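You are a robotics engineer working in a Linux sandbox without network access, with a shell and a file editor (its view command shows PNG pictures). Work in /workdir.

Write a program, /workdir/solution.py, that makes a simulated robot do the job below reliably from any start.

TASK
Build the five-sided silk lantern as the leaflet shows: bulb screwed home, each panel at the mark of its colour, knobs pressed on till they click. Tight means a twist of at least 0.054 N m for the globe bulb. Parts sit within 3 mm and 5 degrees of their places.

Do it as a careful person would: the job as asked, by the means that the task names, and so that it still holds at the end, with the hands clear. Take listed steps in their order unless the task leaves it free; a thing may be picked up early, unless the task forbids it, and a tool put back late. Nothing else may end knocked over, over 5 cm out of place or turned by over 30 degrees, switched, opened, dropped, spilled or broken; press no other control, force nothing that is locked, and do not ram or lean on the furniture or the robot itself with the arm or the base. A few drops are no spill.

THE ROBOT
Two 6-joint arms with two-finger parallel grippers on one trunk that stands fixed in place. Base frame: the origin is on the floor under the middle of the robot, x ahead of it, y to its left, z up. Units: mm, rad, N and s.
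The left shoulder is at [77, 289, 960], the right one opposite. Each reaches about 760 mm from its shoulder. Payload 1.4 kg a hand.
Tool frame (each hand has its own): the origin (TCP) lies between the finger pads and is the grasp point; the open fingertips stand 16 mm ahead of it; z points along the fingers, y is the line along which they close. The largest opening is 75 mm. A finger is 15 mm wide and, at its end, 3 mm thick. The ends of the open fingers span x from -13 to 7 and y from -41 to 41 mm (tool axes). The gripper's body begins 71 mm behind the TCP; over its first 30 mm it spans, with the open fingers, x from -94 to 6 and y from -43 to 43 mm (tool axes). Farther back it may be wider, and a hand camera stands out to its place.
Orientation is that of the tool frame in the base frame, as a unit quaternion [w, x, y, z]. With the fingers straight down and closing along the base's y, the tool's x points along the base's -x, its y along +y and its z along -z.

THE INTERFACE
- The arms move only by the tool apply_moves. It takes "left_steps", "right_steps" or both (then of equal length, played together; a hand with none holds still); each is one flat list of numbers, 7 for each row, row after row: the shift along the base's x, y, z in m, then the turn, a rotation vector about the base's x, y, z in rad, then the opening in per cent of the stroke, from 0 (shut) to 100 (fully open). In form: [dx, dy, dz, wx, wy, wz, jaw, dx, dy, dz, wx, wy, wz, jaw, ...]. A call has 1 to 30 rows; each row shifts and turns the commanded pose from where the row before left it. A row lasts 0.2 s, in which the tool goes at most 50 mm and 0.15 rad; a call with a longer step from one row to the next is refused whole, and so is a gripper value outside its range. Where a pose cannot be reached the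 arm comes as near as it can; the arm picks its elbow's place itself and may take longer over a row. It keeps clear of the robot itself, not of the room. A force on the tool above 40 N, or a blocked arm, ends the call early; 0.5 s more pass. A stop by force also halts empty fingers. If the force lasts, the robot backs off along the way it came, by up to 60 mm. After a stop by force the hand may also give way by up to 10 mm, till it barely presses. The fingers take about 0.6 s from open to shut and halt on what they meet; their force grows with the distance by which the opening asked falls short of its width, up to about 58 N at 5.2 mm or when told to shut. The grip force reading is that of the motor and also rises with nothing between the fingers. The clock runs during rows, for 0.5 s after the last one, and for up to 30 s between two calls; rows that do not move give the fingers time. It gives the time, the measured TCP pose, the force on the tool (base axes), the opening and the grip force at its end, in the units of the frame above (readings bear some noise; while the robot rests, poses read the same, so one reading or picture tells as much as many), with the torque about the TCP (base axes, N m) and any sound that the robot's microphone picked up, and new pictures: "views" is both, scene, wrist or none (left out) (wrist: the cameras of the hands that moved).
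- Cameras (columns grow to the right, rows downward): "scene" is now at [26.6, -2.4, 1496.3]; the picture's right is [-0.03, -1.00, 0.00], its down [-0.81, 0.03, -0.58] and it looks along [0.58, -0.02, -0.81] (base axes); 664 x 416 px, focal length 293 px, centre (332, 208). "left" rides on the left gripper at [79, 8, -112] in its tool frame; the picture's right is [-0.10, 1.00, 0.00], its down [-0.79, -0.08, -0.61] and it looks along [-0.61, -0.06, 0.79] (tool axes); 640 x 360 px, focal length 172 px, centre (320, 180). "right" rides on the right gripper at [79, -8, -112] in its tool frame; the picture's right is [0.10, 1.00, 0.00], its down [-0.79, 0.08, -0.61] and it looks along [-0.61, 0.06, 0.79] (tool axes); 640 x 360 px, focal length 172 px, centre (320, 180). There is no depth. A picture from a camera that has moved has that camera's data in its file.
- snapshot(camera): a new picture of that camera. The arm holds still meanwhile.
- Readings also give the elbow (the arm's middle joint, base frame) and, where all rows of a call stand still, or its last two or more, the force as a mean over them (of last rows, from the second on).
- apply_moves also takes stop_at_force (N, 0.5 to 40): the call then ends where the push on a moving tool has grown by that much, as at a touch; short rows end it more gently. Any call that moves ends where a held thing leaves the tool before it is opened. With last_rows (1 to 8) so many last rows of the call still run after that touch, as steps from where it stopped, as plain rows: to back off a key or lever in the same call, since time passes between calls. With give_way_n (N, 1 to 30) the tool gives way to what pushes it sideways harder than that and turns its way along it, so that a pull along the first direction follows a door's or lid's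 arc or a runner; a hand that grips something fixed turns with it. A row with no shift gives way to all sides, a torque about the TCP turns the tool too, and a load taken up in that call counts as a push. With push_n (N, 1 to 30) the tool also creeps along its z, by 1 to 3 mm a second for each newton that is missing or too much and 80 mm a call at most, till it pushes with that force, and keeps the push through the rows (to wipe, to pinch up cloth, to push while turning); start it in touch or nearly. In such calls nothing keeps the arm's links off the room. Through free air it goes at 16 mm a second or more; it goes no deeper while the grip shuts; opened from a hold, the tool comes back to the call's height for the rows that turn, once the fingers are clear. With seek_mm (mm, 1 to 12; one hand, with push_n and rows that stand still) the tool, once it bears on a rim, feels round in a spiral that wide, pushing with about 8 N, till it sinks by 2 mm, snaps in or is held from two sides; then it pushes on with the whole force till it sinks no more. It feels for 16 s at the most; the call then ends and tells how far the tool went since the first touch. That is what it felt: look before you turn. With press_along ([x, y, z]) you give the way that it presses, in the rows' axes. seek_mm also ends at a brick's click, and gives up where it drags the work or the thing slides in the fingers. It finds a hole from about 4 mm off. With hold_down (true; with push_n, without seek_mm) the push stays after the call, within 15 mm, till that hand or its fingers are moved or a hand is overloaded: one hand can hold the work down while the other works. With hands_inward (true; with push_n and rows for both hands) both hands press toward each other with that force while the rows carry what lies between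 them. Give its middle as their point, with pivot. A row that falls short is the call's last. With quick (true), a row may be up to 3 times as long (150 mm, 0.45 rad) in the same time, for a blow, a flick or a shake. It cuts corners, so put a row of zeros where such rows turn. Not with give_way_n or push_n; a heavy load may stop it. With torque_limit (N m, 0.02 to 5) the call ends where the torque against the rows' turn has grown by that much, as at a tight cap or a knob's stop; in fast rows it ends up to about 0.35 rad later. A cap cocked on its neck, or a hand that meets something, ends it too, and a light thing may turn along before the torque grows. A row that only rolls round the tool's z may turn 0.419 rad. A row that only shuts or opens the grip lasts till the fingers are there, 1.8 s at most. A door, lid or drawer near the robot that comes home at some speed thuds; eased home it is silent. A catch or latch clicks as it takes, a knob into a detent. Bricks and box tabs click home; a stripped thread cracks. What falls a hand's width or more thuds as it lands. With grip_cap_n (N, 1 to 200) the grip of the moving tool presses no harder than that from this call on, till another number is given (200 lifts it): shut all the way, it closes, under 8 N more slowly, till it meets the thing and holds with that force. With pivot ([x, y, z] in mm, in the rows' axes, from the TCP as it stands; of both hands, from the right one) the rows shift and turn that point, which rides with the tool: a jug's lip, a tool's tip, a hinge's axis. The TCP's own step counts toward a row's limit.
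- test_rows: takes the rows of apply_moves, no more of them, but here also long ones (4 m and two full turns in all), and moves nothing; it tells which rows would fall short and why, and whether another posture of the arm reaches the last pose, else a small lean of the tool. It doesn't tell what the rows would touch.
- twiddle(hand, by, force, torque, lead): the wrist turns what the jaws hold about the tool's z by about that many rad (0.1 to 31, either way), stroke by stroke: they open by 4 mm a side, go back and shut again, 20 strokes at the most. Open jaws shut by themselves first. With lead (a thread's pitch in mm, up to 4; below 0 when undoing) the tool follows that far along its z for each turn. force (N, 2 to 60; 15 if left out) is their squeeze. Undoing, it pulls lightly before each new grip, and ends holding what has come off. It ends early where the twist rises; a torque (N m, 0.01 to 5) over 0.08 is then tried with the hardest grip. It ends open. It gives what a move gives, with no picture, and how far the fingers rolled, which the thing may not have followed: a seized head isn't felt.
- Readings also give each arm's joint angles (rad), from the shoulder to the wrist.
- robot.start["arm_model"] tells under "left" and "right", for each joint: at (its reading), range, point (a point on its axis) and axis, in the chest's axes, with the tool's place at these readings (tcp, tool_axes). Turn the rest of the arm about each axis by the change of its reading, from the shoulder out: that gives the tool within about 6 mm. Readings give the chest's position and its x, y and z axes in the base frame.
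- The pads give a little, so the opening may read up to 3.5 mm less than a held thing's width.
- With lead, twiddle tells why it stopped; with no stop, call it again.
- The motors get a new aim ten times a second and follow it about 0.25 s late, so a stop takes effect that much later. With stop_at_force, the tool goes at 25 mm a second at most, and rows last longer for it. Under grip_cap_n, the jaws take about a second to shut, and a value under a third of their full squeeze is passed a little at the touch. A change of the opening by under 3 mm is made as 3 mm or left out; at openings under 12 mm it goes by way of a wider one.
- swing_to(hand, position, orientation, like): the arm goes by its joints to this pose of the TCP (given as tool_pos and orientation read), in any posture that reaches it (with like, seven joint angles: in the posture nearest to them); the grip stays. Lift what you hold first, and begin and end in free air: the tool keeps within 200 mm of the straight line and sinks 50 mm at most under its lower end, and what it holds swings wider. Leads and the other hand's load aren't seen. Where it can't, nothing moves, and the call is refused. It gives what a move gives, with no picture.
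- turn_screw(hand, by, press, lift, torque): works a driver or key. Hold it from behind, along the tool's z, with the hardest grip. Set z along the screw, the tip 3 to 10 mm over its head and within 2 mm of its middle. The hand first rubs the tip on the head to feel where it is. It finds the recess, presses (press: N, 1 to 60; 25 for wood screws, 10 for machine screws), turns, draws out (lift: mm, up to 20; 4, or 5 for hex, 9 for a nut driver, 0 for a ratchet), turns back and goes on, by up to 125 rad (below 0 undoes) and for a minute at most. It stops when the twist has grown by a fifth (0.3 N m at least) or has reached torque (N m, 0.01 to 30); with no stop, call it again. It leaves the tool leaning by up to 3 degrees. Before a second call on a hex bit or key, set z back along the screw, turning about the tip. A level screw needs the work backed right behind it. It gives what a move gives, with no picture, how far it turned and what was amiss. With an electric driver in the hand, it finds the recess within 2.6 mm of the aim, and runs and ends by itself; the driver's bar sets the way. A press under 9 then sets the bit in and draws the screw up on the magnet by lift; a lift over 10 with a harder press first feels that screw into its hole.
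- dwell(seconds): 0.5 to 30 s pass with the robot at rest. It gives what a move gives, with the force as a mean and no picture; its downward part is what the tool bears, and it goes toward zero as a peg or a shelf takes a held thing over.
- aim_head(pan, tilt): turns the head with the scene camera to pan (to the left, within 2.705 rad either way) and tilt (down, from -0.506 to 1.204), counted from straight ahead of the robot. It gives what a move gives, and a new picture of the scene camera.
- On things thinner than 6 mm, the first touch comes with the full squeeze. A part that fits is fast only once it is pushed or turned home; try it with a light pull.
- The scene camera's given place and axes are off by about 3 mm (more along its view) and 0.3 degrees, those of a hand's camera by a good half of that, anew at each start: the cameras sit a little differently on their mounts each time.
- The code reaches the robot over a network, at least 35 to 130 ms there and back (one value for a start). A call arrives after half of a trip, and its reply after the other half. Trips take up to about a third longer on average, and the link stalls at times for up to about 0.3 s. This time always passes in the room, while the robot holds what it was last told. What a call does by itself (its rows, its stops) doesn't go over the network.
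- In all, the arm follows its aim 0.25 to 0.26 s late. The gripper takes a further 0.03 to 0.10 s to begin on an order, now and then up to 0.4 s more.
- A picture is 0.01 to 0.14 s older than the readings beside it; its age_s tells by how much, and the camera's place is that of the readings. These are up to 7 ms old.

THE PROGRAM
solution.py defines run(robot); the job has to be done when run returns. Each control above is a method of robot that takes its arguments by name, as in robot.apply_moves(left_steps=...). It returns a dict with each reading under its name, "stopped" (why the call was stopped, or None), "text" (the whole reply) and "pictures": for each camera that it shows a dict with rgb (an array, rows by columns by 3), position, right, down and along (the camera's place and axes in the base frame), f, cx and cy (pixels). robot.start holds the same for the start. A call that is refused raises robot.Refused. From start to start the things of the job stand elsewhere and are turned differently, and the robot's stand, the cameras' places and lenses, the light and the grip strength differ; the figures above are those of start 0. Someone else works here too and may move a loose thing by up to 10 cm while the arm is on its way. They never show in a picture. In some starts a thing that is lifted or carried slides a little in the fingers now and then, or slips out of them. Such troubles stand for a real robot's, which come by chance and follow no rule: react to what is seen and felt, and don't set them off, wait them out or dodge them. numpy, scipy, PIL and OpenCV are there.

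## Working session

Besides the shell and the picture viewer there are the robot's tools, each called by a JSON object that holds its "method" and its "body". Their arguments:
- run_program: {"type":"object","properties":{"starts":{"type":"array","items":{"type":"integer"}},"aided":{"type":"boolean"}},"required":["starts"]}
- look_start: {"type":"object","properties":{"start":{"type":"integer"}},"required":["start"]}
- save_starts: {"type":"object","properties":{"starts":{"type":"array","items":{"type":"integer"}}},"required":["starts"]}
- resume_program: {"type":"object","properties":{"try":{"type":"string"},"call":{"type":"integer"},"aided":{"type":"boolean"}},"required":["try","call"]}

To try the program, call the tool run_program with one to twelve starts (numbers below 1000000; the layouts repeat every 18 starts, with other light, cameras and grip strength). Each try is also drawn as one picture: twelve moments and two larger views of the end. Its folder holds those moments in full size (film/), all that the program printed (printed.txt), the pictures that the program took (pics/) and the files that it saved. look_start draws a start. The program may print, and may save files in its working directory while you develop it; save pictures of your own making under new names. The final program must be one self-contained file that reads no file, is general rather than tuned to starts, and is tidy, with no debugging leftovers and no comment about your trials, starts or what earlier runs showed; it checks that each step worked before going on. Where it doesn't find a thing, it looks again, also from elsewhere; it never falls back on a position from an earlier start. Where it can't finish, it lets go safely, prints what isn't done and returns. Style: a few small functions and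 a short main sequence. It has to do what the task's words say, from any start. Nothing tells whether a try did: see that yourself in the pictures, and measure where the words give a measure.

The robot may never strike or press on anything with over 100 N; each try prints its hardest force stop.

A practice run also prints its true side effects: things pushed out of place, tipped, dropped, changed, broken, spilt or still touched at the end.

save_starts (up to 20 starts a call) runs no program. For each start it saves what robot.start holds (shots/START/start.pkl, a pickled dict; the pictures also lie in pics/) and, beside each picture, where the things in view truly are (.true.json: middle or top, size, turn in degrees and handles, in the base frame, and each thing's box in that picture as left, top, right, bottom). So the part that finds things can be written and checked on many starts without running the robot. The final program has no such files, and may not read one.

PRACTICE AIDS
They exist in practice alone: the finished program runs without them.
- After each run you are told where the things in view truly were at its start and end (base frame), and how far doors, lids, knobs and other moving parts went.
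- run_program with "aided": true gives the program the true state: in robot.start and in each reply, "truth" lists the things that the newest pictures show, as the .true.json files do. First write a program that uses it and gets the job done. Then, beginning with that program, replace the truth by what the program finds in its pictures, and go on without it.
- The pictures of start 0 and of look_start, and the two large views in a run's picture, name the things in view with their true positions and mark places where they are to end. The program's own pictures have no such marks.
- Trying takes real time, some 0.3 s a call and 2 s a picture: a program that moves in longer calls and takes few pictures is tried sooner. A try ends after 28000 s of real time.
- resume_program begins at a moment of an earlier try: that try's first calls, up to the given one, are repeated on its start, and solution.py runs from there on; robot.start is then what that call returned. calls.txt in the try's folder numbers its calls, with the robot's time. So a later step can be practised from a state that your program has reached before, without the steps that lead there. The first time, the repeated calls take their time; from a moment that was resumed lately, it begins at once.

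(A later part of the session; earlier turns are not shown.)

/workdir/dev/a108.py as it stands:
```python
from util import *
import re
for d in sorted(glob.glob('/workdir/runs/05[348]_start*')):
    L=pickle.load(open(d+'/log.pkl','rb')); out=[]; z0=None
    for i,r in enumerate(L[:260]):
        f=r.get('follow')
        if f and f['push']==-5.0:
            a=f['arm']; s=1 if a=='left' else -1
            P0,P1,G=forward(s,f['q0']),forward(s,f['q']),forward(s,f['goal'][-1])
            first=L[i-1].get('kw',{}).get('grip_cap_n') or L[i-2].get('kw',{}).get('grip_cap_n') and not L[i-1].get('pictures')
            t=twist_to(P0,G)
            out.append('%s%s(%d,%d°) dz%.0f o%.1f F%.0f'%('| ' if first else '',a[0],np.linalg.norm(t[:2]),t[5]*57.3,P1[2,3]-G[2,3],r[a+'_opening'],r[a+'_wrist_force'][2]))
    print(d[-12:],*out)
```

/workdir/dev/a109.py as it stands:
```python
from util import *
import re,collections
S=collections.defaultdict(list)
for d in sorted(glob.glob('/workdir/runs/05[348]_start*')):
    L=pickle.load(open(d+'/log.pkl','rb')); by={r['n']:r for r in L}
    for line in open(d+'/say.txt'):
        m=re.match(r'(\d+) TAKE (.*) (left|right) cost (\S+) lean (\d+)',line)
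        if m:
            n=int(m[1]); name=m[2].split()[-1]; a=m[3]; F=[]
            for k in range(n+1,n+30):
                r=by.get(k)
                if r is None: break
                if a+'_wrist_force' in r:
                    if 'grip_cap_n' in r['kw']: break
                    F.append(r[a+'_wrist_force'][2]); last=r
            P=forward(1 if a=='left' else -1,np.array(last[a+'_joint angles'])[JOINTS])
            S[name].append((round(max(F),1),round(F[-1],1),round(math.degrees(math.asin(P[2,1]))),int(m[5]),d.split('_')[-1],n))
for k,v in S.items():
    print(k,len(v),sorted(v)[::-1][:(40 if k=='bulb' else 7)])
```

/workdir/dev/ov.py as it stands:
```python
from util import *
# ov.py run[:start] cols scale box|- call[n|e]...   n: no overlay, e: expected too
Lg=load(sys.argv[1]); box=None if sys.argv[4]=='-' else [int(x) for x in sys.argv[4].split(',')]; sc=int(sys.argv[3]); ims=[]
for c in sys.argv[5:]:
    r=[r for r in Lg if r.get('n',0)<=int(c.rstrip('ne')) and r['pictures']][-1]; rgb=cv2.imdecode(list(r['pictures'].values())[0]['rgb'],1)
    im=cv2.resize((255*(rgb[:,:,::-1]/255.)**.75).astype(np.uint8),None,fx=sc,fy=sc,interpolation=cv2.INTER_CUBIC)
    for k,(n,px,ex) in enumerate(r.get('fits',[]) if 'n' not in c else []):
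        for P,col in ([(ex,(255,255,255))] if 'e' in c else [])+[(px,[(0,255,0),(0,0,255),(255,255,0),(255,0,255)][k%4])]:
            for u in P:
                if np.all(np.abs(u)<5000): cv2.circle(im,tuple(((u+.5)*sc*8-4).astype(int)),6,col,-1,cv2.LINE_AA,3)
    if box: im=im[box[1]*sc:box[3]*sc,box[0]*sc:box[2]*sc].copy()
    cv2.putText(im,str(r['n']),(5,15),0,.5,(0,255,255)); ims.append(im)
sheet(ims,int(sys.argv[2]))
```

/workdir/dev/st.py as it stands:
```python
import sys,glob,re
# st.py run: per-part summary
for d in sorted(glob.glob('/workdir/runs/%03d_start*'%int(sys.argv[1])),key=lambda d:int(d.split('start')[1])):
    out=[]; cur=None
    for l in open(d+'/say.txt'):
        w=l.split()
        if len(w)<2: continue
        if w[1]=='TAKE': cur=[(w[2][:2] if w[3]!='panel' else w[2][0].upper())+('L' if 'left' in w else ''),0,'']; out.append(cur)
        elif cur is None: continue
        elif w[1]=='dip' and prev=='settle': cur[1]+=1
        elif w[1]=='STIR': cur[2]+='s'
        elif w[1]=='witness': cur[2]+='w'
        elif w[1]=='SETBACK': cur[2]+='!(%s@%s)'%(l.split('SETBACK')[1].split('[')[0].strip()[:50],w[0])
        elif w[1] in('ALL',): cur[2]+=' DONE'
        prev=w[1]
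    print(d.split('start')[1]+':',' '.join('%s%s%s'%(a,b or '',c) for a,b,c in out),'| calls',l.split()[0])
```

{"method": "run_program", "body": {"starts": [126,110,111,112,115,116,118,119,122,109,120,125], "aided": true}}

```text
start 126: the program ran to its end; ended at 1244 s after 812 calls; force stops 0; side effects: none; picture: runs/059_start126/film.png
truly, at the start (base frame, mm): lantern base middle [547.0, -46.0, 770.0], turned -94.0 degrees; grooved post middle [610.0, -222.0, 816.0], turned 175.0 degrees; blue silk panel middle [437.0, -288.0, 801.0], turned -10.0 degrees; grooved post middle [606.0, -267.0, 816.0], turned 175.0 degrees; red silk panel middle [424.0, -364.0, 801.0], turned -10.0 degrees; grooved post middle [603.0, -312.0, 816.0], turned 175.0 degrees; yellow silk panel middle [443.0, -257.0, 801.0], turned -10.0 degrees; grooved post middle [599.0, -357.0, 816.0], turned 175.0 degrees; green silk panel middle [430.0, -328.0, 801.0], turned -10.0 degrees; grooved post middle [595.0, -402.0, 816.0], turned 175.0 degrees; purple silk panel middle [418.0, -395.0, 801.0], turned -10.0 degrees; five-sided crown ring middle [580.0, 177.0, 745.0], turned -89.0 degrees; globe bulb middle [564.0, 357.0, 756.0], turned 150.0 degrees; brass ball knob middle [360.0, 29.0, 750.0], turned -43.0 degrees; brass ball knob middle [457.0, 170.0, 750.0], turned -114.0 degrees; brass ball knob middle [379.0, 136.0, 750.0], turned -147.0 degrees
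truly, at the end (base frame, mm): lantern base middle [430.0, -96.0, 770.0], turned -123.0 degrees; grooved post middle [478.0, -46.0, 832.0], turned 39.0 degrees; blue silk panel middle [480.0, -88.0, 829.0], turned 93.0 degrees; grooved post middle [482.0, -130.0, 832.0], turned -33.0 degrees; red silk panel middle [437.0, -34.0, 829.0], turned -15.0 degrees; grooved post middle [396.0, -24.0, 832.0], turned 110.0 degrees; yellow silk panel middle [373.0, -59.0, 829.0], turned 57.0 degrees; grooved post middle [403.0, -160.0, 832.0], turned -105.0 degrees; green silk panel middle [376.0, -128.0, 829.0], turned -51.0 degrees; grooved post middle [350.0, -94.0, 832.0], turned -177.0 degrees; purple silk panel middle [442.0, -146.0, 829.0], turned 20.0 degrees; five-sided crown ring middle [429.0, -96.0, 890.0], turned -123.0 degrees; globe bulb middle [422.0, -91.0, 818.0], turned 71.0 degrees; brass ball knob middle [482.0, -130.0, 905.0], turned 12.0 degrees; brass ball knob middle [478.0, -46.0, 905.0], turned -150.0 degrees; brass ball knob middle [403.0, -160.0, 905.0], turned -168.0 degrees
653   [apply_moves]  heard: snap
694   [apply_moves]  heard: snap
729   [apply_moves]  heard: snap
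771   [apply_moves]  heard: snap
808   [apply_moves]  heard: snap
The lantern is built.

start 110: the program ran to its end; ended at 1276 s after 821 calls; force stops 0; side effects: none; picture: runs/059_start110/film.png
truly, at the start (base frame, mm): lantern base middle [385.0, -187.0, 770.0], turned -173.0 degrees; grooved post middle [513.0, -349.0, 816.0], turned 180.0 degrees; blue silk panel middle [376.0, -417.0, 801.0], turned 1.0 degrees; grooved post middle [513.0, -394.0, 816.0], turned 180.0 degrees; red silk panel middle [377.0, -494.0, 801.0], turned 1.0 degrees; grooved post middle [512.0, -439.0, 816.0], turned 180.0 degrees; yellow silk panel middle [375.0, -386.0, 801.0], turned 1.0 degrees; grooved post middle [512.0, -484.0, 816.0], turned 180.0 degrees; green silk panel middle [376.0, -458.0, 801.0], turned 1.0 degrees; grooved post middle [512.0, -529.0, 816.0], turned 180.0 degrees; purple silk panel middle [378.0, -525.0, 801.0], turned 1.0 degrees; five-sided crown ring middle [462.0, 75.0, 745.0], turned -90.0 degrees; globe bulb middle [445.0, 250.0, 756.0], turned 75.0 degrees; brass ball knob middle [333.0, 23.0, 750.0], turned 107.0 degrees; brass ball knob middle [319.0, -32.0, 750.0], turned -75.0 degrees; brass ball knob middle [276.0, 38.0, 750.0], turned -139.0 degrees
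truly, at the end (base frame, mm): lantern base middle [331.0, -151.0, 770.0], turned -120.0 degrees; grooved post middle [375.0, -97.0, 832.0], turned 43.0 degrees; blue silk panel middle [380.0, -140.0, 829.0], turned 96.0 degrees; grooved post middle [385.0, -181.0, 832.0], turned -29.0 degrees; red silk panel middle [334.0, -88.0, 829.0], turned -12.0 degrees; grooved post middle [292.0, -80.0, 832.0], turned 114.0 degrees; yellow silk panel middle [271.0, -117.0, 829.0], turned 60.0 degrees; grooved post middle [308.0, -216.0, 832.0], turned -102.0 degrees; green silk panel middle [278.0, -185.0, 829.0], turned -48.0 degrees; grooved post middle [250.0, -154.0, 832.0], turned -174.0 degrees; purple silk panel middle [346.0, -199.0, 829.0], turned 25.0 degrees; five-sided crown ring middle [329.0, -140.0, 890.0], turned -47.0 degrees; globe bulb middle [322.0, -146.0, 818.0], turned 73.0 degrees; brass ball knob middle [385.0, -181.0, 905.0], turned -129.0 degrees; brass ball knob middle [308.0, -216.0, 905.0], turned -43.0 degrees; brass ball knob middle [376.0, -97.0, 905.0], turned -27.0 degrees
195   [apply_moves] stopped in row 6 (right hand): the held thing left the tool; the commanded pose is now the measured one stopped in row 6 (right hand): the held thing left the tool; the commanded p
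Trying again, as the right arm was stopped: stopped in row 6 (right hand): the held thing left the tool; the commanded pose is now the measured one
664   [apply_moves]  heard: snap
702   [apply_moves]  heard: snap
740   [apply_moves]  heard: snap
783   [apply_moves]  heard: snap
817   [apply_moves]  heard: snap
The lantern is built.

start 111: the program ran to its end; ended at 1084 s after 665 calls; force stops 0; side effects: none; picture: runs/059_start111/film.png
truly, at the start (base frame, mm): lantern base middle [353.0, -152.0, 770.0], turned -94.0 degrees; grooved post middle [447.0, -340.0, 816.0], turned -179.0 degrees; blue silk panel middle [310.0, -343.0, 801.0], turned 10.0 degrees; grooved post middle [448.0, -385.0, 816.0], turned -179.0 degrees; red silk panel middle [323.0, -419.0, 801.0], turned 10.0 degrees; grooved post middle [448.0, -430.0, 816.0], turned -179.0 degrees; yellow silk panel middle [304.0, -312.0, 801.0], turned 10.0 degrees; grooved post middle [449.0, -475.0, 816.0], turned -179.0 degrees; green silk panel middle [317.0, -383.0, 801.0], turned 10.0 degrees; grooved post middle [450.0, -520.0, 816.0], turned -179.0 degrees; purple silk panel middle [329.0, -450.0, 801.0], turned 10.0 degrees; five-sided crown ring middle [414.0, 128.0, 745.0], turned -86.0 degrees; globe bulb middle [302.0, 276.0, 756.0], turned -57.0 degrees; brass ball knob middle [260.0, 10.0, 750.0], turned -53.0 degrees; brass ball knob middle [210.0, 63.0, 750.0], turned -30.0 degrees; brass ball knob middle [271.0, 195.0, 750.0], turned -84.0 degrees
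truly, at the end (base frame, mm): lantern base middle [341.0, -133.0, 770.0], turned -74.0 degrees; grooved post middle [400.0, -116.0, 832.0], turned 15.0 degrees; blue silk panel middle [367.0, -89.0, 829.0], turned -38.0 degrees; grooved post middle [334.0, -64.0, 832.0], turned 88.0 degrees; red silk panel middle [298.0, -88.0, 829.0], turned 34.0 degrees; grooved post middle [372.0, -195.0, 832.0], turned -56.0 degrees; yellow silk panel middle [275.0, -153.0, 829.0], turned 106.0 degrees; grooved post middle [264.0, -111.0, 832.0], turned 160.0 degrees; green silk panel middle [329.0, -194.0, 829.0], turned -2.0 degrees; grooved post middle [287.0, -193.0, 832.0], turned -128.0 degrees; purple silk panel middle [386.0, -156.0, 829.0], turned 71.0 degrees; five-sided crown ring middle [340.0, -133.0, 890.0], turned -74.0 degrees; globe bulb middle [331.0, -136.0, 818.0], turned 58.0 degrees; brass ball knob middle [400.0, -116.0, 905.0], turned 15.0 degrees; brass ball knob middle [334.0, -64.0, 905.0], turned 142.0 degrees; brass ball knob middle [287.0, -193.0, 905.0], turned 44.0 degrees
517   [apply_moves]  heard: snap
552   [apply_moves]  heard: snap
589   [apply_moves]  heard: snap
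622   [apply_moves]  heard: snap
661   [apply_moves]  heard: snap
The lantern is built.

start 112: the program ran to its end; ended at 1296 s after 782 calls; force stops 0; side effects: none; picture: runs/059_start112/film.png
truly, at the start (base frame, mm): lantern base middle [488.0, 45.0, 770.0], turned -84.0 degrees; grooved post middle [559.0, -179.0, 816.0], turned -177.0 degrees; blue silk panel middle [408.0, -182.0, 801.0], turned 27.0 degrees; grooved post middle [561.0, -224.0, 816.0], turned -177.0 degrees; red silk panel middle [443.0, -250.0, 801.0], turned 27.0 degrees; grooved post middle [563.0, -269.0, 816.0], turned -177.0 degrees; yellow silk panel middle [394.0, -154.0, 801.0], turned 27.0 degrees; grooved post middle [565.0, -314.0, 816.0], turned -177.0 degrees; green silk panel middle [427.0, -218.0, 801.0], turned 27.0 degrees; grooved post middle [567.0, -359.0, 816.0], turned -177.0 degrees; purple silk panel middle [458.0, -278.0, 801.0], turned 27.0 degrees; five-sided crown ring middle [523.0, 287.0, 745.0], turned 94.0 degrees; globe bulb middle [499.0, 422.0, 756.0], turned -120.0 degrees; brass ball knob middle [323.0, 63.0, 750.0], turned -137.0 degrees; brass ball knob middle [334.0, 126.0, 750.0], turned 153.0 degrees; brass ball knob middle [299.0, 185.0, 750.0], turned -99.0 degrees
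truly, at the end (base frame, mm): lantern base middle [423.0, -16.0, 770.0], turned -131.0 degrees; grooved post middle [478.0, 27.0, 832.0], turned 31.0 degrees; blue silk panel middle [474.0, -15.0, 829.0], turned 84.0 degrees; grooved post middle [400.0, 61.0, 832.0], turned 103.0 degrees; red silk panel middle [439.0, 45.0, 829.0], turned -24.0 degrees; grooved post middle [470.0, -57.0, 832.0], turned -40.0 degrees; yellow silk panel middle [372.0, 29.0, 829.0], turned 48.0 degrees; grooved post middle [344.0, -3.0, 832.0], turned 175.0 degrees; green silk panel middle [366.0, -39.0, 829.0], turned 120.0 degrees; grooved post middle [387.0, -76.0, 832.0], turned -113.0 degrees; purple silk panel middle [428.0, -67.0, 829.0], turned 13.0 degrees; five-sided crown ring middle [407.0, -8.0, 890.0], turned 85.0 degrees; globe bulb middle [416.0, -10.0, 818.0], turned 0.0 degrees; brass ball knob middle [478.0, 27.0, 905.0], turned -112.0 degrees; brass ball knob middle [387.0, -76.0, 905.0], turned 145.0 degrees; brass ball knob middle [470.0, -57.0, 905.0], turned -150.0 degrees
624   [apply_moves]  heard: snap
661   [apply_moves]  heard: snap
699   [apply_moves]  heard: snap
738   [apply_moves]  heard: snap
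778   [apply_moves]  heard: snap
The lantern is built.

start 115: the program ran to its end; ended at 1154 s after 756 calls; force stops 0; side effects: none; picture: runs/059_start115/film.png
truly, at the start (base frame, mm): lantern base middle [473.0, -95.0, 770.0], turned 168.0 degrees; grooved post middle [547.0, -285.0, 816.0], turned 176.0 degrees; blue silk panel middle [384.0, -298.0, 801.0], turned 25.0 degrees; grooved post middle [544.0, -330.0, 816.0], turned 176.0 degrees; red silk panel middle [416.0, -368.0, 801.0], turned 25.0 degrees; grooved post middle [541.0, -375.0, 816.0], turned 176.0 degrees; yellow silk panel middle [370.0, -270.0, 801.0], turned 25.0 degrees; grooved post middle [538.0, -420.0, 816.0], turned 176.0 degrees; green silk panel middle [401.0, -335.0, 801.0], turned 25.0 degrees; grooved post middle [535.0, -464.0, 816.0], turned 176.0 degrees; purple silk panel middle [430.0, -396.0, 801.0], turned 25.0 degrees; five-sided crown ring middle [515.0, 188.0, 745.0], turned -89.0 degrees; globe bulb middle [544.0, 345.0, 756.0], turned 124.0 degrees; brass ball knob middle [334.0, 108.0, 750.0], turned 158.0 degrees; brass ball knob middle [355.0, 162.0, 750.0], turned -82.0 degrees; brass ball knob middle [395.0, 170.0, 750.0], turned 23.0 degrees
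truly, at the end (base frame, mm): lantern base middle [363.0, -123.0, 770.0], turned 148.0 degrees; grooved post middle [434.0, -88.0, 832.0], turned 22.0 degrees; blue silk panel middle [372.0, -173.0, 829.0], turned 4.0 degrees; grooved post middle [363.0, -43.0, 832.0], turned 95.0 degrees; red silk panel middle [424.0, -128.0, 829.0], turned 76.0 degrees; grooved post middle [414.0, -170.0, 832.0], turned -50.0 degrees; yellow silk panel middle [398.0, -65.0, 829.0], turned -32.0 degrees; grooved post middle [298.0, -97.0, 832.0], turned 166.0 degrees; green silk panel middle [331.0, -70.0, 829.0], turned 40.0 degrees; grooved post middle [330.0, -176.0, 832.0], turned -122.0 degrees; purple silk panel middle [314.0, -136.0, 829.0], turned 112.0 degrees; five-sided crown ring middle [374.0, -122.0, 890.0], turned -140.0 degrees; globe bulb middle [368.0, -115.0, 818.0], turned 66.0 degrees; brass ball knob middle [434.0, -88.0, 905.0], turned 121.0 degrees; brass ball knob middle [330.0, -176.0, 905.0], turned -121.0 degrees; brass ball knob middle [414.0, -170.0, 905.0], turned 29.0 degrees
564   [apply_moves]  heard: snap
622   [apply_moves]  heard: snap
661   [apply_moves]  heard: snap
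708   [apply_moves]  heard: snap
752   [apply_moves]  heard: snap
The lantern is built.

start 116: the program ran to its end; ended at 1223 s after 751 calls; force stops 0; side effects: none; picture: runs/059_start116/film.png
truly, at the start (base frame, mm): lantern base middle [394.0, -98.0, 770.0], turned -91.0 degrees; grooved post middle [445.0, -245.0, 816.0], turned 176.0 degrees; blue silk panel middle [311.0, -389.0, 801.0], turned 2.0 degrees; grooved post middle [442.0, -290.0, 816.0], turned 176.0 degrees; red silk panel middle [313.0, -466.0, 801.0], turned 2.0 degrees; grooved post middle [439.0, -335.0, 816.0], turned 176.0 degrees; yellow silk panel middle [310.0, -358.0, 801.0], turned 2.0 degrees; grooved post middle [436.0, -380.0, 816.0], turned 176.0 degrees; green silk panel middle [312.0, -430.0, 801.0], turned 2.0 degrees; grooved post middle [433.0, -425.0, 816.0], turned 176.0 degrees; purple silk panel middle [314.0, -497.0, 801.0], turned 2.0 degrees; five-sided crown ring middle [397.0, 122.0, 745.0], turned -92.0 degrees; globe bulb middle [288.0, 293.0, 757.0], turned -65.0 degrees; brass ball knob middle [253.0, -88.0, 750.0], turned 9.0 degrees; brass ball knob middle [251.0, -25.0, 750.0], turned -175.0 degrees; brass ball knob middle [242.0, 73.0, 750.0], turned -83.0 degrees
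truly, at the end (base frame, mm): lantern base middle [370.0, -121.0, 770.0], turned -120.0 degrees; grooved post middle [415.0, -68.0, 832.0], turned 42.0 degrees; blue silk panel middle [420.0, -110.0, 829.0], turned 95.0 degrees; grooved post middle [424.0, -152.0, 832.0], turned -31.0 degrees; red silk panel middle [374.0, -59.0, 829.0], turned -13.0 degrees; grooved post middle [332.0, -50.0, 832.0], turned 114.0 degrees; yellow silk panel middle [311.0, -87.0, 829.0], turned 59.0 degrees; grooved post middle [346.0, -186.0, 832.0], turned -102.0 degrees; green silk panel middle [317.0, -154.0, 829.0], turned -48.0 degrees; grooved post middle [290.0, -123.0, 832.0], turned -174.0 degrees; purple silk panel middle [384.0, -169.0, 829.0], turned 24.0 degrees; five-sided crown ring middle [368.0, -110.0, 890.0], turned -48.0 degrees; globe bulb middle [362.0, -116.0, 818.0], turned 14.0 degrees; brass ball knob middle [346.0, -186.0, 905.0], turned -150.0 degrees; brass ball knob middle [415.0, -68.0, 905.0], turned -127.0 degrees; brass ball knob middle [424.0, -152.0, 905.0], turned 129.0 degrees
595   [apply_moves]  heard: snap
634   [apply_moves]  heard: snap
672   [apply_moves]  heard: snap
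709   [apply_moves]  heard: snap
747   [apply_moves]  heard: snap
The lantern is built.

start 118: the program ran to its end; ended at 1125 s after 686 calls; force stops 0; side effects: none; picture: runs/059_start118/film.png
truly, at the start (base frame, mm): lantern base middle [450.0, -13.0, 770.0], turned -90.0 degrees; grooved post middle [502.0, -164.0, 816.0], turned 173.0 degrees; blue silk panel middle [352.0, -230.0, 801.0], turned 16.0 degrees; grooved post middle [497.0, -208.0, 816.0], turned 173.0 degrees; red silk panel middle [373.0, -304.0, 801.0], turned 16.0 degrees; grooved post middle [491.0, -253.0, 816.0], turned 173.0 degrees; yellow silk panel middle [343.0, -200.0, 801.0], turned 16.0 degrees; grooved post middle [486.0, -298.0, 816.0], turned 173.0 degrees; green silk panel middle [363.0, -269.0, 801.0], turned 16.0 degrees; grooved post middle [481.0, -342.0, 816.0], turned 173.0 degrees; purple silk panel middle [381.0, -334.0, 801.0], turned 16.0 degrees; five-sided crown ring middle [467.0, 236.0, 745.0], turned -89.0 degrees; globe bulb middle [392.0, 357.0, 756.0], turned -100.0 degrees; brass ball knob middle [311.0, 77.0, 750.0], turned -146.0 degrees; brass ball knob middle [334.0, 134.0, 750.0], turned 155.0 degrees; brass ball knob middle [323.0, 251.0, 750.0], turned 176.0 degrees
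truly, at the end (base frame, mm): lantern base middle [325.0, -64.0, 770.0], turned -108.0 degrees; grooved post middle [358.0, -2.0, 832.0], turned 54.0 degrees; blue silk panel middle [371.0, -43.0, 829.0], turned 107.0 degrees; grooved post middle [384.0, -83.0, 832.0], turned -17.0 degrees; red silk panel middle [315.0, -2.0, 829.0], turned 0.0 degrees; grooved post middle [273.0, -2.0, 832.0], turned 126.0 degrees; yellow silk panel middle [260.0, -43.0, 829.0], turned 72.0 degrees; grooved post middle [315.0, -133.0, 832.0], turned -90.0 degrees; green silk panel middle [280.0, -107.0, 829.0], turned -36.0 degrees; grooved post middle [247.0, -83.0, 832.0], turned -162.0 degrees; purple silk panel middle [349.0, -109.0, 829.0], turned 36.0 degrees; five-sided crown ring middle [324.0, -63.0, 890.0], turned -108.0 degrees; globe bulb middle [315.0, -61.0, 818.0], turned -6.0 degrees; brass ball knob middle [358.0, -2.0, 905.0], turned -22.0 degrees; brass ball knob middle [384.0, -83.0, 905.0], turned -61.0 degrees; brass ball knob middle [247.0, -83.0, 905.0], turned -175.0 degrees
526   [apply_moves]  heard: snap
565   [apply_moves]  heard: snap
605   [apply_moves]  heard: snap
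642   [apply_moves]  heard: snap
682   [apply_moves]  heard: snap
The lantern is built.

start 119: the program ran to its end; ended at 1177 s after 715 calls; force stops 0; side effects: none; picture: runs/059_start119/film.png
truly, at the start (base frame, mm): lantern base middle [490.0, -120.0, 770.0], turned -90.0 degrees; grooved post middle [549.0, -274.0, 816.0], turned 176.0 degrees; blue silk panel middle [339.0, -306.0, 801.0], turned 7.0 degrees; grooved post middle [546.0, -319.0, 816.0], turned 176.0 degrees; red silk panel middle [348.0, -382.0, 801.0], turned 7.0 degrees; grooved post middle [542.0, -364.0, 816.0], turned 176.0 degrees; yellow silk panel middle [335.0, -275.0, 801.0], turned 7.0 degrees; grooved post middle [539.0, -408.0, 816.0], turned 176.0 degrees; green silk panel middle [344.0, -347.0, 801.0], turned 7.0 degrees; grooved post middle [535.0, -453.0, 816.0], turned 176.0 degrees; purple silk panel middle [352.0, -414.0, 801.0], turned 7.0 degrees; five-sided crown ring middle [502.0, 89.0, 745.0], turned 178.0 degrees; globe bulb middle [537.0, 308.0, 756.0], turned 112.0 degrees; brass ball knob middle [367.0, 10.0, 750.0], turned 1.0 degrees; brass ball knob middle [327.0, -55.0, 750.0], turned -90.0 degrees; brass ball knob middle [347.0, 77.0, 750.0], turned 73.0 degrees
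truly, at the end (base frame, mm): lantern base middle [408.0, -145.0, 770.0], turned -76.0 degrees; grooved post middle [468.0, -129.0, 832.0], turned 13.0 degrees; blue silk panel middle [435.0, -103.0, 829.0], turned -39.0 degrees; grooved post middle [403.0, -75.0, 832.0], turned 86.0 degrees; red silk panel middle [367.0, -98.0, 829.0], turned 33.0 degrees; grooved post middle [437.0, -208.0, 832.0], turned -57.0 degrees; yellow silk panel middle [342.0, -162.0, 829.0], turned 104.0 degrees; grooved post middle [331.0, -121.0, 832.0], turned 158.0 degrees; green silk panel middle [394.0, -206.0, 829.0], turned -3.0 degrees; grooved post middle [352.0, -203.0, 832.0], turned -129.0 degrees; purple silk panel middle [452.0, -168.0, 829.0], turned 68.0 degrees; five-sided crown ring middle [392.0, -154.0, 890.0], turned 141.0 degrees; globe bulb middle [398.0, -147.0, 818.0], turned 89.0 degrees; brass ball knob middle [403.0, -75.0, 905.0], turned 99.0 degrees; brass ball knob middle [468.0, -129.0, 905.0], turned -80.0 degrees; brass ball knob middle [437.0, -208.0, 905.0], turned 38.0 degrees
Trying again, as the fingers missed the knob
Trying again, as the fingers missed the knob
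557   [apply_moves]  heard: snap
594   [apply_moves]  heard: snap
630   [apply_moves]  heard: snap
672   [apply_moves]  heard: snap
711   [apply_moves]  heard: snap
The lantern is built.

start 122: the program ran to its end; ended at 1294 s after 755 calls; force stops 0; side effects: none; picture: runs/059_start122/film.png
truly, at the start (base frame, mm): lantern base middle [431.0, -105.0, 770.0], turned -94.0 degrees; grooved post middle [471.0, -295.0, 816.0], turned -171.0 degrees; blue silk panel middle [335.0, -298.0, 801.0], turned 4.0 degrees; grooved post middle [478.0, -339.0, 816.0], turned -171.0 degrees; red silk panel middle [340.0, -375.0, 801.0], turned 4.0 degrees; grooved post middle [485.0, -383.0, 816.0], turned -171.0 degrees; yellow silk panel middle [333.0, -267.0, 801.0], turned 4.0 degrees; grooved post middle [492.0, -428.0, 816.0], turned -171.0 degrees; green silk panel middle [338.0, -339.0, 801.0], turned 4.0 degrees; grooved post middle [499.0, -472.0, 816.0], turned -171.0 degrees; purple silk panel middle [342.0, -406.0, 801.0], turned 4.0 degrees; five-sided crown ring middle [456.0, 196.0, 745.0], turned -86.0 degrees; globe bulb middle [316.0, 399.0, 756.0], turned 156.0 degrees; brass ball knob middle [290.0, 62.0, 750.0], turned 74.0 degrees; brass ball knob middle [239.0, 60.0, 750.0], turned -66.0 degrees; brass ball knob middle [321.0, 119.0, 750.0], turned 175.0 degrees
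truly, at the end (base frame, mm): lantern base middle [361.0, -111.0, 770.0], turned -68.0 degrees; grooved post middle [419.0, -87.0, 832.0], turned 22.0 degrees; blue silk panel middle [382.0, -65.0, 829.0], turned -32.0 degrees; grooved post middle [347.0, -42.0, 832.0], turned 94.0 degrees; red silk panel middle [314.0, -69.0, 829.0], turned 40.0 degrees; grooved post middle [398.0, -170.0, 832.0], turned -51.0 degrees; yellow silk panel middle [297.0, -136.0, 829.0], turned 111.0 degrees; grooved post middle [282.0, -97.0, 832.0], turned 166.0 degrees; green silk panel middle [355.0, -173.0, 829.0], turned 4.0 degrees; grooved post middle [313.0, -175.0, 832.0], turned -122.0 degrees; purple silk panel middle [409.0, -128.0, 829.0], turned 76.0 degrees; five-sided crown ring middle [358.0, -121.0, 890.0], turned -140.0 degrees; globe bulb middle [352.0, -114.0, 818.0], turned 79.0 degrees; brass ball knob middle [398.0, -170.0, 905.0], turned -61.0 degrees; brass ball knob middle [419.0, -88.0, 905.0], turned -111.0 degrees; brass ball knob middle [313.0, -175.0, 905.0], turned 144.0 degrees
492   [apply_moves] stopped in row 6 (left hand): the held thing left the tool; the commanded pose is now the measured one stopped in row 6 (left hand): the held thing left the tool; the commanded pos
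Trying again, as the left arm was stopped: stopped in row 6 (left hand): the held thing left the tool; the commanded pose is now the measured one
Trying again, as the ring is not where it was
564   [apply_moves] stopped in row 8 (left hand): the held thing left the tool; the commanded pose is now the measured one heard: thud stopped in row 8 (left hand): the held thing left the tool; the c
Trying again, as the left arm was stopped: stopped in row 8 (left hand): the held thing left the tool; the commanded pose is now the measured one
Trying again, as the knob is not where it was
608   [apply_moves]  heard: snap
649   [apply_moves]  heard: snap
682   [apply_moves]  heard: snap
717   [apply_moves]  heard: snap
751   [apply_moves]  heard: snap
The lantern is built.

start 109: the program ran to its end; ended at 1212 s after 761 calls; force stops 0; side effects: none; picture: runs/059_start109/film.png
truly, at the start (base frame, mm): lantern base middle [378.0, -112.0, 770.0], turned 84.0 degrees; grooved post middle [456.0, -280.0, 816.0], turned 172.0 degrees; blue silk panel middle [306.0, -347.0, 801.0], turned 12.0 degrees; grooved post middle [449.0, -324.0, 816.0], turned 172.0 degrees; red silk panel middle [322.0, -422.0, 801.0], turned 12.0 degrees; grooved post middle [442.0, -369.0, 816.0], turned 172.0 degrees; yellow silk panel middle [299.0, -316.0, 801.0], turned 12.0 degrees; grooved post middle [436.0, -413.0, 816.0], turned 172.0 degrees; green silk panel middle [314.0, -387.0, 801.0], turned 12.0 degrees; grooved post middle [429.0, -458.0, 816.0], turned 172.0 degrees; purple silk panel middle [329.0, -453.0, 801.0], turned 12.0 degrees; five-sided crown ring middle [386.0, 137.0, 745.0], turned -102.0 degrees; globe bulb middle [391.0, 316.0,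 756.0], turned 115.0 degrees; brass ball knob middle [189.0, -122.0, 750.0], turned -76.0 degrees; brass ball knob middle [241.0, 152.0, 750.0], turned -52.0 degrees; brass ball knob middle [236.0, 61.0, 750.0], turned -118.0 degrees
truly, at the end (base frame, mm): lantern base middle [352.0, -112.0, 770.0], turned 78.0 degrees; grooved post middle [428.0, -86.0, 832.0], turned 24.0 degrees; blue silk panel middle [309.0, -138.0, 829.0], turned 114.0 degrees; grooved post middle [355.0, -42.0, 832.0], turned 96.0 degrees; red silk panel middle [368.0, -172.0, 829.0], turned 5.0 degrees; grooved post middle [410.0, -169.0, 832.0], turned -49.0 degrees; yellow silk panel middle [419.0, -127.0, 829.0], turned 78.0 degrees; grooved post middle [292.0, -99.0, 832.0], turned 168.0 degrees; green silk panel middle [392.0, -64.0, 829.0], turned -31.0 degrees; grooved post middle [326.0, -177.0, 832.0], turned -121.0 degrees; purple silk panel middle [324.0, -71.0, 829.0], turned 41.0 degrees; five-sided crown ring middle [368.0, -121.0, 890.0], turned -138.0 degrees; globe bulb middle [362.0, -114.0, 818.0], turned 75.0 degrees; brass ball knob middle [326.0, -177.0, 905.0], turned 48.0 degrees; brass ball knob middle [410.0, -169.0, 905.0], turned -110.0 degrees; brass ball knob middle [428.0, -86.0, 905.0], turned -164.0 degrees
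591   [apply_moves]  heard: snap
633   [apply_moves]  heard: snap
674   [apply_moves]  heard: snap
715   [apply_moves]  heard: snap
757   [apply_moves]  heard: snap
The lantern is built.

start 120: the program ran to its end; ended at 1363 s after 854 calls; force stops 0; side effects: none; picture: runs/059_start120/film.png
truly, at the start (base frame, mm): lantern base middle [347.0, 73.0, 770.0], turned 2.0 degrees; grooved post middle [425.0, -71.0, 816.0], turned -172.0 degrees; blue silk panel middle [296.0, -148.0, 801.0], turned 14.0 degrees; grooved post middle [432.0, -116.0, 816.0], turned -172.0 degrees; red silk panel middle [315.0, -222.0, 801.0], turned 14.0 degrees; grooved post middle [438.0, -160.0, 816.0], turned -172.0 degrees; yellow silk panel middle [289.0, -118.0, 801.0], turned 14.0 degrees; grooved post middle [445.0, -205.0, 816.0], turned -172.0 degrees; green silk panel middle [306.0, -187.0, 801.0], turned 14.0 degrees; grooved post middle [451.0, -250.0, 816.0], turned -172.0 degrees; purple silk panel middle [323.0, -253.0, 801.0], turned 14.0 degrees; five-sided crown ring middle [391.0, 306.0, 745.0], turned -179.0 degrees; globe bulb middle [450.0, 468.0, 756.0], turned -29.0 degrees; brass ball knob middle [203.0, 133.0, 750.0], turned 167.0 degrees; brass ball knob middle [241.0, 238.0, 750.0], turned -89.0 degrees; brass ball knob middle [193.0, 228.0, 750.0], turned -155.0 degrees
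truly, at the end (base frame, mm): lantern base middle [283.0, 23.0, 770.0], turned 21.0 degrees; grooved post middle [343.0, 58.0, 832.0], turned 39.0 degrees; blue silk panel middle [238.0, 45.0, 829.0], turned 57.0 degrees; grooved post middle [261.0, 81.0, 832.0], turned 111.0 degrees; red silk panel middle [241.0, -23.0, 829.0], turned 129.0 degrees; grooved post middle [347.0, -26.0, 832.0], turned -33.0 degrees; yellow silk panel middle [307.0, -41.0, 829.0], turned 21.0 degrees; grooved post middle [215.0, 10.0, 832.0], turned -178.0 degrees; green silk panel middle [344.0, 16.0, 829.0], turned 92.0 degrees; grooved post middle [268.0, -56.0, 832.0], turned -106.0 degrees; purple silk panel middle [302.0, 69.0, 829.0], turned -15.0 degrees; five-sided crown ring middle [278.0, 13.0, 890.0], turned 93.0 degrees; globe bulb middle [287.0, 14.0, 818.0], turned 96.0 degrees; brass ball knob middle [347.0, -26.0, 905.0], turned -38.0 degrees; brass ball knob middle [343.0, 58.0, 905.0], turned 66.0 degrees; brass ball knob middle [268.0, -56.0, 905.0], turned 30.0 degrees
Trying again, as the furniture is in the way to the bulb
Trying again, as the furniture is in the way to the bulb
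700   [apply_moves]  heard: snap
737   [apply_moves]  heard: snap
779   [apply_moves]  heard: snap
810   [apply_moves]  heard: snap
850   [apply_moves]  heard: snap
The lantern is built.

start 125: the program ran to its end; ended at 1258 s after 754 calls; force stops 0; side effects: none; picture: runs/059_start125/film.png
truly, at the start (base frame, mm): lantern base middle [460.0, 6.0, 770.0], turned -178.0 degrees; grooved post middle [563.0, -144.0, 816.0], turned 180.0 degrees; blue silk panel middle [446.0, -180.0, 801.0], turned -23.0 degrees; grooved post middle [563.0, -189.0, 816.0], turned 180.0 degrees; red silk panel middle [416.0, -250.0, 801.0], turned -23.0 degrees; grooved post middle [563.0, -234.0, 816.0], turned 180.0 degrees; yellow silk panel middle [459.0, -151.0, 801.0], turned -23.0 degrees; grooved post middle [562.0, -279.0, 816.0], turned 180.0 degrees; green silk panel middle [430.0, -217.0, 801.0], turned -23.0 degrees; grooved post middle [562.0, -324.0, 816.0], turned 180.0 degrees; purple silk panel middle [404.0, -279.0, 801.0], turned -23.0 degrees; five-sided crown ring middle [564.0, 280.0, 745.0], turned -90.0 degrees; globe bulb middle [579.0, 412.0, 756.0], turned -108.0 degrees; brass ball knob middle [432.0, 248.0, 750.0], turned 71.0 degrees; brass ball knob middle [416.0, 164.0, 750.0], turned 169.0 degrees; brass ball knob middle [359.0, 193.0, 750.0], turned 0.0 degrees
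truly, at the end (base frame, mm): lantern base middle [417.0, -16.0, 770.0], turned 148.0 degrees; grooved post middle [489.0, 20.0, 832.0], turned 22.0 degrees; blue silk panel middle [427.0, -66.0, 829.0], turned 4.0 degrees; grooved post middle [417.0, 64.0, 832.0], turned 95.0 degrees; red silk panel middle [479.0, -21.0, 829.0], turned 76.0 degrees; grooved post middle [469.0, -63.0, 832.0], turned -50.0 degrees; yellow silk panel middle [452.0, 42.0, 829.0], turned -32.0 degrees; grooved post middle [353.0, 9.0, 832.0], turned 166.0 degrees; green silk panel middle [385.0, 37.0, 829.0], turned 40.0 degrees; grooved post middle [385.0, -69.0, 832.0], turned -122.0 degrees; purple silk panel middle [368.0, -30.0, 829.0], turned 112.0 degrees; five-sided crown ring middle [429.0, -15.0, 890.0], turned -139.0 degrees; globe bulb middle [423.0, -8.0, 818.0], turned 160.0 degrees; brass ball knob middle [385.0, -69.0, 905.0], turned 91.0 degrees; brass ball knob middle [489.0, 20.0, 905.0], turned 143.0 degrees; brass ball knob middle [469.0, -63.0, 905.0], turned 4.0 degrees
586   [apply_moves]  heard: snap
621   [apply_moves]  heard: snap
670   [apply_moves]  heard: snap
708   [apply_moves]  heard: snap
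750   [apply_moves]  heard: snap
The lantern is built.
```

```bash
cd /workdir; grep -B14 -A8 "fingers missed" runs/059_start119/say.txt | cut -c1-150; echo; grep -B8 -A10 "furniture is" runs/059_start120/say.txt | cut -c1-150
```

```text
469    dip [1.6 1.2 11.6 1.4 -1.0 0.0] F [-0.0 0.5 -0.3] o 34.0
470    dip [1.3 1.8 3.7 2.5 -1.4 0.0] F [1.0 0.9 1.0] o 34.0
471    glide [-0.5 -0.9 1.4 0.1 0.1 0.0] F [-0.5 -2.2 3.3] o 34.0
472    bear [-0.1 -0.6 1.1 0.0 0.0 0.0] F [-0.4 -2.0 4.5] o 34.0
473    bear [-0.3 -0.4 1.4 0.1 0.1 0.0] F [-0.4 -1.4 1.6] o 34.0
476     r see base 351/0.80 [-0.8 -0.5 1.2 0.0 0.1 -0.0] 
476     r see ring 246/0.93 [0.1 0.0 -0.0 -0.2 0.1 -0.1] 
476    truth ring [-6.6 -5.1 150.0] y126 t0;
477 CHECKPOINT s16
477 TAKE knob left cost 0.9 lean 20 20 [337.5 309.0 740.0]
480     l see knob 31/0.91 [25.6 7.5 5.7 0.3 -1.4 -0.1] 
482     l see knob 0/0.00 [0.0 0.0 0.0 0.0 0.0 0.0] BAD
486   table felt dz 4.9 F [1.4 1.1 0.3]
487     l see knob 0/0.00 [0.0 0.0 0.0 0.0 0.0 0.0] BAD
490 SETBACK the fingers missed the knob ['set_knob', 'build_in', 'bring', 'take']
494     l see knob 20/0.50 [27.4 4.7 10.4 0.3 -2.4 0.7] 
494   size_up [21.4 2.5 8.2 82.4 -47.1 -96.0]
494 TAKE knob left cost 1.6 lean 41 40 [366.1 312.4 747.7]
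496     l see knob 26/0.60 [-3.6 -7.5 -9.9 0.1 1.3 -0.3] 
499     l see knob 25/0.58 [1.6 -1.1 -1.0 -0.0 0.0 -0.4] 
502   table felt dz 2.6 F [0.2 0.8 -0.4]
503     l see knob 11/0.47 [3.2 -1.5 2.8 0.1 -0.5 1.0] 
508 SETBACK the fingers missed the knob ['set_knob', 'build_in', 'bring', 'leave', 'take']
512     l see knob 24/0.60 [20.4 2.1 -1.9 0.1 -1.1 -0.5] 
512   size_up [-0.4 1.5 -8.1 -1.3 81.0 -1.5]
512 TAKE knob left cost 1.1 lean 20 20 [372.8 311.3 739.7]
514     l see knob 37/0.93 [1.3 -2.1 0.4 -0.2 0.2 -0.1] 
518     l see knob 36/0.92 [-0.1 -1.8 -0.9 -0.0 0.2 -0.1] 
523   table felt dz -1.4 F [1.2 -0.5 -0.7]
524     l see knob 34/0.85 [1.7 -0.3 -0.7 -0.1 0.2 0.1] 
526   gripped 18.1 [-0.2 0.0 0.9 0.0 0.1 0.0] F [-1.5 0.3 0.7]

89 CHECKPOINT s3
89   slid off by [5.6 4.8 0.0 -0.0 -0.1 -0.3] [0.3 0.3 0.4 0.3 1.0]
92   spot bulb [481.2 456.7 745.5] 0.62
92     l see bulb 44/0.79 [2.0 -0.0 -1.2 0.0 0.3 -3.0] 
92   size_up [1.7 0.3 0.0 0.1 0.1 -3.0]
92 TAKE bulb left cost 1.0 lean 33 50 [481.0 457.1 745.5]
94     l see bulb 60/0.98 [0.7 -3.4 3.3 -0.1 -0.5 -3.1] 
97     l see bulb 54/0.96 [-1.3 -0.9 -0.7 -0.2 -0.1 -2.9] 
97 SETBACK the furniture is in the way to the bulb ['set_bulb', 'build_in', 'bring', 'take', 'close_in', 'approach']
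101   spot bulb [479.6 462.4 745.5] 0.67
101     l see bulb 44/0.77 [0.1 -0.0 -1.1 0.1 0.3 -0.2] 
101   size_up [1.0 6.2 0.0 0.1 0.1 5.8]
101 TAKE bulb left cost 1.5 lean 33 50 [480.3 462.4 745.5]
103     l see bulb 56/0.92 [-0.4 -4.0 0.8 -0.2 -0.2 -2.4] 
105     l see bulb 57/0.97 [-0.5 -1.9 -0.1 -0.1 0.1 -3.6] 
105 SETBACK the furniture is in the way to the bulb ['set_bulb', 'build_in', 'bring', 'take', 'close_in', 'approach']
109   spot bulb [479.5 465.9 745.5] 0.67
109     l see bulb 46/0.82 [0.1 -0.1 -1.4 0.0 0.3 0.2] 
109   size_up [-0.0 4.9 0.0 0.1 0.1 6.5]
109 TAKE bulb left cost 1.8 lean 29 60 [480.2 466.0 745.5]
111     l see bulb 52/0.88 [2.8 0.1 3.5 0.3 -0.4 1.6] 
113     l see bulb 57/0.97 [0.0 0.1 -0.3 0.0 0.1 0.5] 
115   gripped 40.0 [0.1 -0.0 3.1 0.0 -0.2 0.0] F [-1.4 -0.7 0.4]
117     l held bulb 64/0.91 [-16.4 20.5 -40.9 1.1 0.5 3.7] 
119   witness at [-178.2 109.8 127.3] lean 39
120     l see base 166/0.91 [0.5 3.5 -3.4 0.5 0.3 -0.1] 
```

```bash
cd /workdir/dev; python st.py 59 2>&1 | cut -c1-220 | tail -30; sed -i 's/05\[348\]/059/' a109.py a108.py; python a109.py | cut -c1-500; python a108.py | cut -c1-330
```

```text
109: kn buL1w po1 po1 po1 po1 po1 Y1 B2 G3w R1 P1 ri1 knL1 knL1 kn1 kn1 kn1 DONE | calls 761
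110: kn buL1w po!(the right arm was stopped: stopped in row 6 (right@195) po1 po4ww po1 po2 po1 Y1 B1 G1 R2 P2ww ri1 knL1 kn1 kn1 kn1 kn1 DONE | calls 821
111: buL1w po1 po1 po2 po1 po2 Y1 B1 G1 R1 P1 ri1 knL1 kn1 kn1 kn1 kn1 DONE | calls 665
112: buL buL1w po po2 po1 po1 po2 po1 Y1 B1 G1 R1 P1 riL1 knL1 knL1 kn1 knL1 kn1 DONE | calls 782
115: buL1w po1 po1 po1 po2 po1 Y2 B1 G1 R1 P1 riL1 knL1 knL2 kn1 kn1 kn1 DONE | calls 756
116: knL buL buL1w po1 po1 po1 po1 po1 Y1 B1 G1 R1 P1w ri1 knL1 kn1 kn1 kn1 kn1 DONE | calls 751
118: buL1w po1 po1 po2 po1 po1 Y1 B1 G1 R1 P1 riL1 knL1 knL1 kn1 kn1 kn1 DONE | calls 686
119: buL1w po1 po1 po1 po1 po1 Y1 B1 G1 R1 P1 ri1 knL!(the fingers missed the knob@490) knL!(the fingers missed the knob@508) knL2 kn1 kn1 kn1 knL1 DONE | calls 715
120: buL!(the furniture is in the way to the bulb@97) buL!(the furniture is in the way to the bulb@105) buL1w po6ww po1 po1 po3w po1 Y1 B1 G1 R1 P1 riL1 knL1 knL1 knL1 knL1 knL1 DONE | calls 854
122: buL1w po1 po1 po2 po1 po1 Y1 B1 G1 R1 P1 riL!(the left arm was stopped: stopped in row 6 (left h@492) riL!(the ring is not where it was@498) ri1 knL!(the left arm was stopped: stopped in row 8 (left h@564)!(the knob
125: buL buL1w po po1 po1 po1 po2 po1 YL1 B1 G1 R1 P1 riL1 knL1 knL1 knL1 knL1 kn1 DONE | calls 754
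126: buL1w po po1 po po2 po1 po1 po2 Y1 B1 G1 R1 P1 riL1 knL1 knL1 knL1 kn1 kn1 DONE | calls 812
knob 66 [(15.9, 0.4, -1, 10, 'start120', 782), (14.7, -0.3, -1, 10, 'start120', 703), (14.2, 0.8, -1, 20, 'start111', 478), (14.2, 0.3, 4, 10, 'start109', 549), (13.9, 0.0, -3, 10, 'start118', 492), (13.5, 0.3, 0, 0, 'start120', 740), (13.3, -0.1, 4, 20, 'start115', 567)]
bulb 17 [(8.7, 8.7, -17, 40, 'start118', 37), (4.4, 0.3, -3, 10, 'start112', 53), (2.7, 2.2, 14, 40, 'start119', 34), (2.2, 0.7, -6, 30, 'start125', 52), (2.0, 0.6, 18, 33, 'start120', 92), (2.0, 0.4, 23, 24, 'start109', 62), (1.9, 1.1, 7, 30, 'start111', 33), (1.5, 1.1, 27, 42, 'start110', 75), (1.4, -0.8, -6, 24, 'start126', 83), (1.3, 1.3, 6, 10, 'start125', 37), (1.3, 0.7, -2, 10, 'start116', 81), (1.2, 0.4, 6, 24, 'start122', 54), (1.0, 0.8, 2, 30, 'start112', 73), (0.9, 0.3, 2, 33, 'start1
post 65 [(1.9, 1.5, 2, 20, 'start112', 298), (1.9, -0.4, -1, 20, 'start115', 297), (1.7, 1.7, 0, 10, 'start116', 283), (1.7, 1.7, 0, 10, 'start116', 200), (1.7, 1.7, -1, 10, 'start120', 392), (1.6, 1.5, 4, 0, 'start120', 437), (1.6, 0.7, 1, 20, 'start119', 200)]
panel 60 [(2.0, 0.1, -2, 10, 'start110', 539), (1.9, 0.4, 6, 10, 'start120', 565), (1.8, 1.2, 6, 10, 'start120', 467), (1.8, 1.0, 3, 10, 'start111', 354), (1.8, 0.8, 4, 30, 'start125', 487), (1.7, 1.7, 2, 30, 'start120', 599), (1.7, 0.9, -3, 20, 'start118', 328)]
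ring 14 [(3.6, 3.4, 2, 10, 'start122', 516), (3.6, 2.6, 1, 10, 'start119', 444), (3.2, 1.8, 2, 0, 'start109', 517), (3.1, 3.1, 0, 10, 'start116', 523), (2.3, 2.1, 1, 20, 'start115', 491), (1.8, 1.8, -3, 0, 'start120', 635), (1.4, 1.4, -1, 10, 'start110', 594)]
059_start109 | r(30,-8°) dz3 o31.5 F-4 r(37,-8°) dz5 o30.0 F-4 r(38,-12°) dz6 o29.8 F-1
059_start110 | r(69,51°) dz7 o31.0 F-3 r(41,10°) dz8 o30.7 F-1 | r(20,0°) dz1 o31.6 F-5 r(33,0°) dz2 o30.7 F-6 r(34,-4°) dz2 o30.7 F-6
059_start111 | r(25,19°) dz2 o31.2 F-3 r(27,14°) dz4 o30.8 F-4
059_start112 | l(81,-49°) dz7 o30.4 F-2 l(51,-1°) dz8 o29.8 F-4 | r(30,2°) dz4 o31.3 F-5 r(37,1°) dz5 o30.7 F-5 r(37,-5°) dz6 o30.4 F-4
059_start115 | r(115,-21°) dz4 o31.9 F-6 r(43,-6°) dz5 o31.5 F-6 r(42,-4°) dz5 o30.8 F-5 r(37,-3°) dz6 o30.2 F-4 | r(5,-3°) dz1 o31.7 F-4 r(9,-6°) dz1 o31.7 F-3
059_start116 | r(31,-28°) dz0 o31.8 F-3 r(35,-8°) dz0 o31.6 F-6 r(37,0°) dz0 o31.6 F-6 r(41,2°) dz1 o30.6 F-6 | r(5,5°) dz2 o30.8 F-3 r(12,5°) dz2 o30.8 F-5 r(14,6°) dz2 o30.8 F-3
059_start118 | r(137,-18°) dz6 o30.8 F-6 r(44,-8°) dz6 o30.4 F-7 r(39,-1°) dz7 o30.4 F-5
059_start119 | r(88,13°) dz2 o31.1 F-7 r(43,8°) dz3 o30.8 F-6 r(39,0°) dz3 o30.5 F-7
059_start120 | l(84,17°) dz2 o30.4 F0 l(61,4°) dz2 o30.2 F5 l(68,0°) dz1 o30.0 F8 l(76,-3°) dz3 o29.8 F7 | r(14,-3°) dz2 o32.0 F-4 r(27,-5°) dz2 o32.0 F-4 r(32,-1°) dz3 o31.6 F-4 r(35,2°) dz3 o31.2 F-4 | r(8,3°) dz4 o31.4 F-3 r(18,6°) dz5 o31.4 F-3 | r(9,1°) dz-1 o32.6 F-6 r(15,2°) dz0 o32.4 F-6
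059_start122 | r(73,25°) dz3 o30.2 F-5 r(55,10°) dz3 o30.0 F-4 r(57,2°) dz4 o29.7 F-4 r(62,-1°) dz5 o29.7 F-4 | r(14,-1°) dz1 o31.3 F-3 r(25,0°) dz1 o30.8 F-4 r(35,0°) dz1 o30.8 F-6 r(40,-1°) dz2 o30.5 F-6
059_start125 | l(47,-33°) dz4 o31.2 F-5 l(45,-15°) dz5 o30.8 F-5 l(45,-1°) dz5 o30.8 F-2 l(48,-1°) dz6 o30.4 F-4
059_start126 | r(129,-27°) dz4 o29.6 F-9 r(43,-17°) dz6 o29.3 F-7 r(37,-3°) dz7 o29.3 F-7 | r(8,0°) dz-1 o31.9 F-4 r(15,1°) dz-1 o31.9 F-5 r(21,1°) dz-1 o31.5 F-6 | r(7,2°) dz-0 o31.9 F-3 r(13,2°) dz-0 o31.5 F-4 | r(6,2°) dz2 o31.5 F-3
```

```bash
cd /workdir/dev; python a95.py 2>&1 | tail -2; cat a95.py; python ov.py 59:119 3 1 - 480 482 494 499 503 512 2>&1 | tail -3; grep "spot knob" ../runs/059_start119/say.txt; grep "spot knob" ../runs/054_start83/say.txt
```

```text
           ~~~~~~~~^^^
IndexError: list index out of range
from util import *
L=load(sys.argv[1]); a,b=int(sys.argv[2]),int(sys.argv[3]); keys=sys.argv[4:]
for r in L:
    if a<=r['n']<=b and r.get('truth') and r['pictures']:
        B=[t for t in r['truth'] if 'base' in t['name']]
        if B: B0=truth_base(B[0])
        print(r['n'],list(r['pictures'])[0],'; '.join('%s %s y%d t%s'%(t['name'].split()[0 if 'panel' in t['name'] else -1],np.array(t['centre']).astype(int),t['yaw'],t.get('tilt')) for t in r['truth'] if any(k in t['name'] for k in keys) and (t['centre'][2]>800 or 'post' not in keys[0] and 'knob' not in keys[0])))
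5   spot knob [351.7 75.2 740.0] 0.75
5   spot knob [337.5 309.0 740.0] 0.72
5   spot knob [371.1 8.0 740.0] 0.63
5   spot knob [332.4 -56.3 740.0] 0.58
5   spot knob [352.5 142.6 740.0] 0.54
5   spot knob [356.2 143.9 740.0] 0.72
5   spot knob [335.5 -55.9 740.1] 0.67
5   spot knob [375.1 9.6 740.1] 0.60
5   spot knob [342.0 310.5 740.0] 0.48
5   spot knob [355.5 77.5 740.1] 0.45
```

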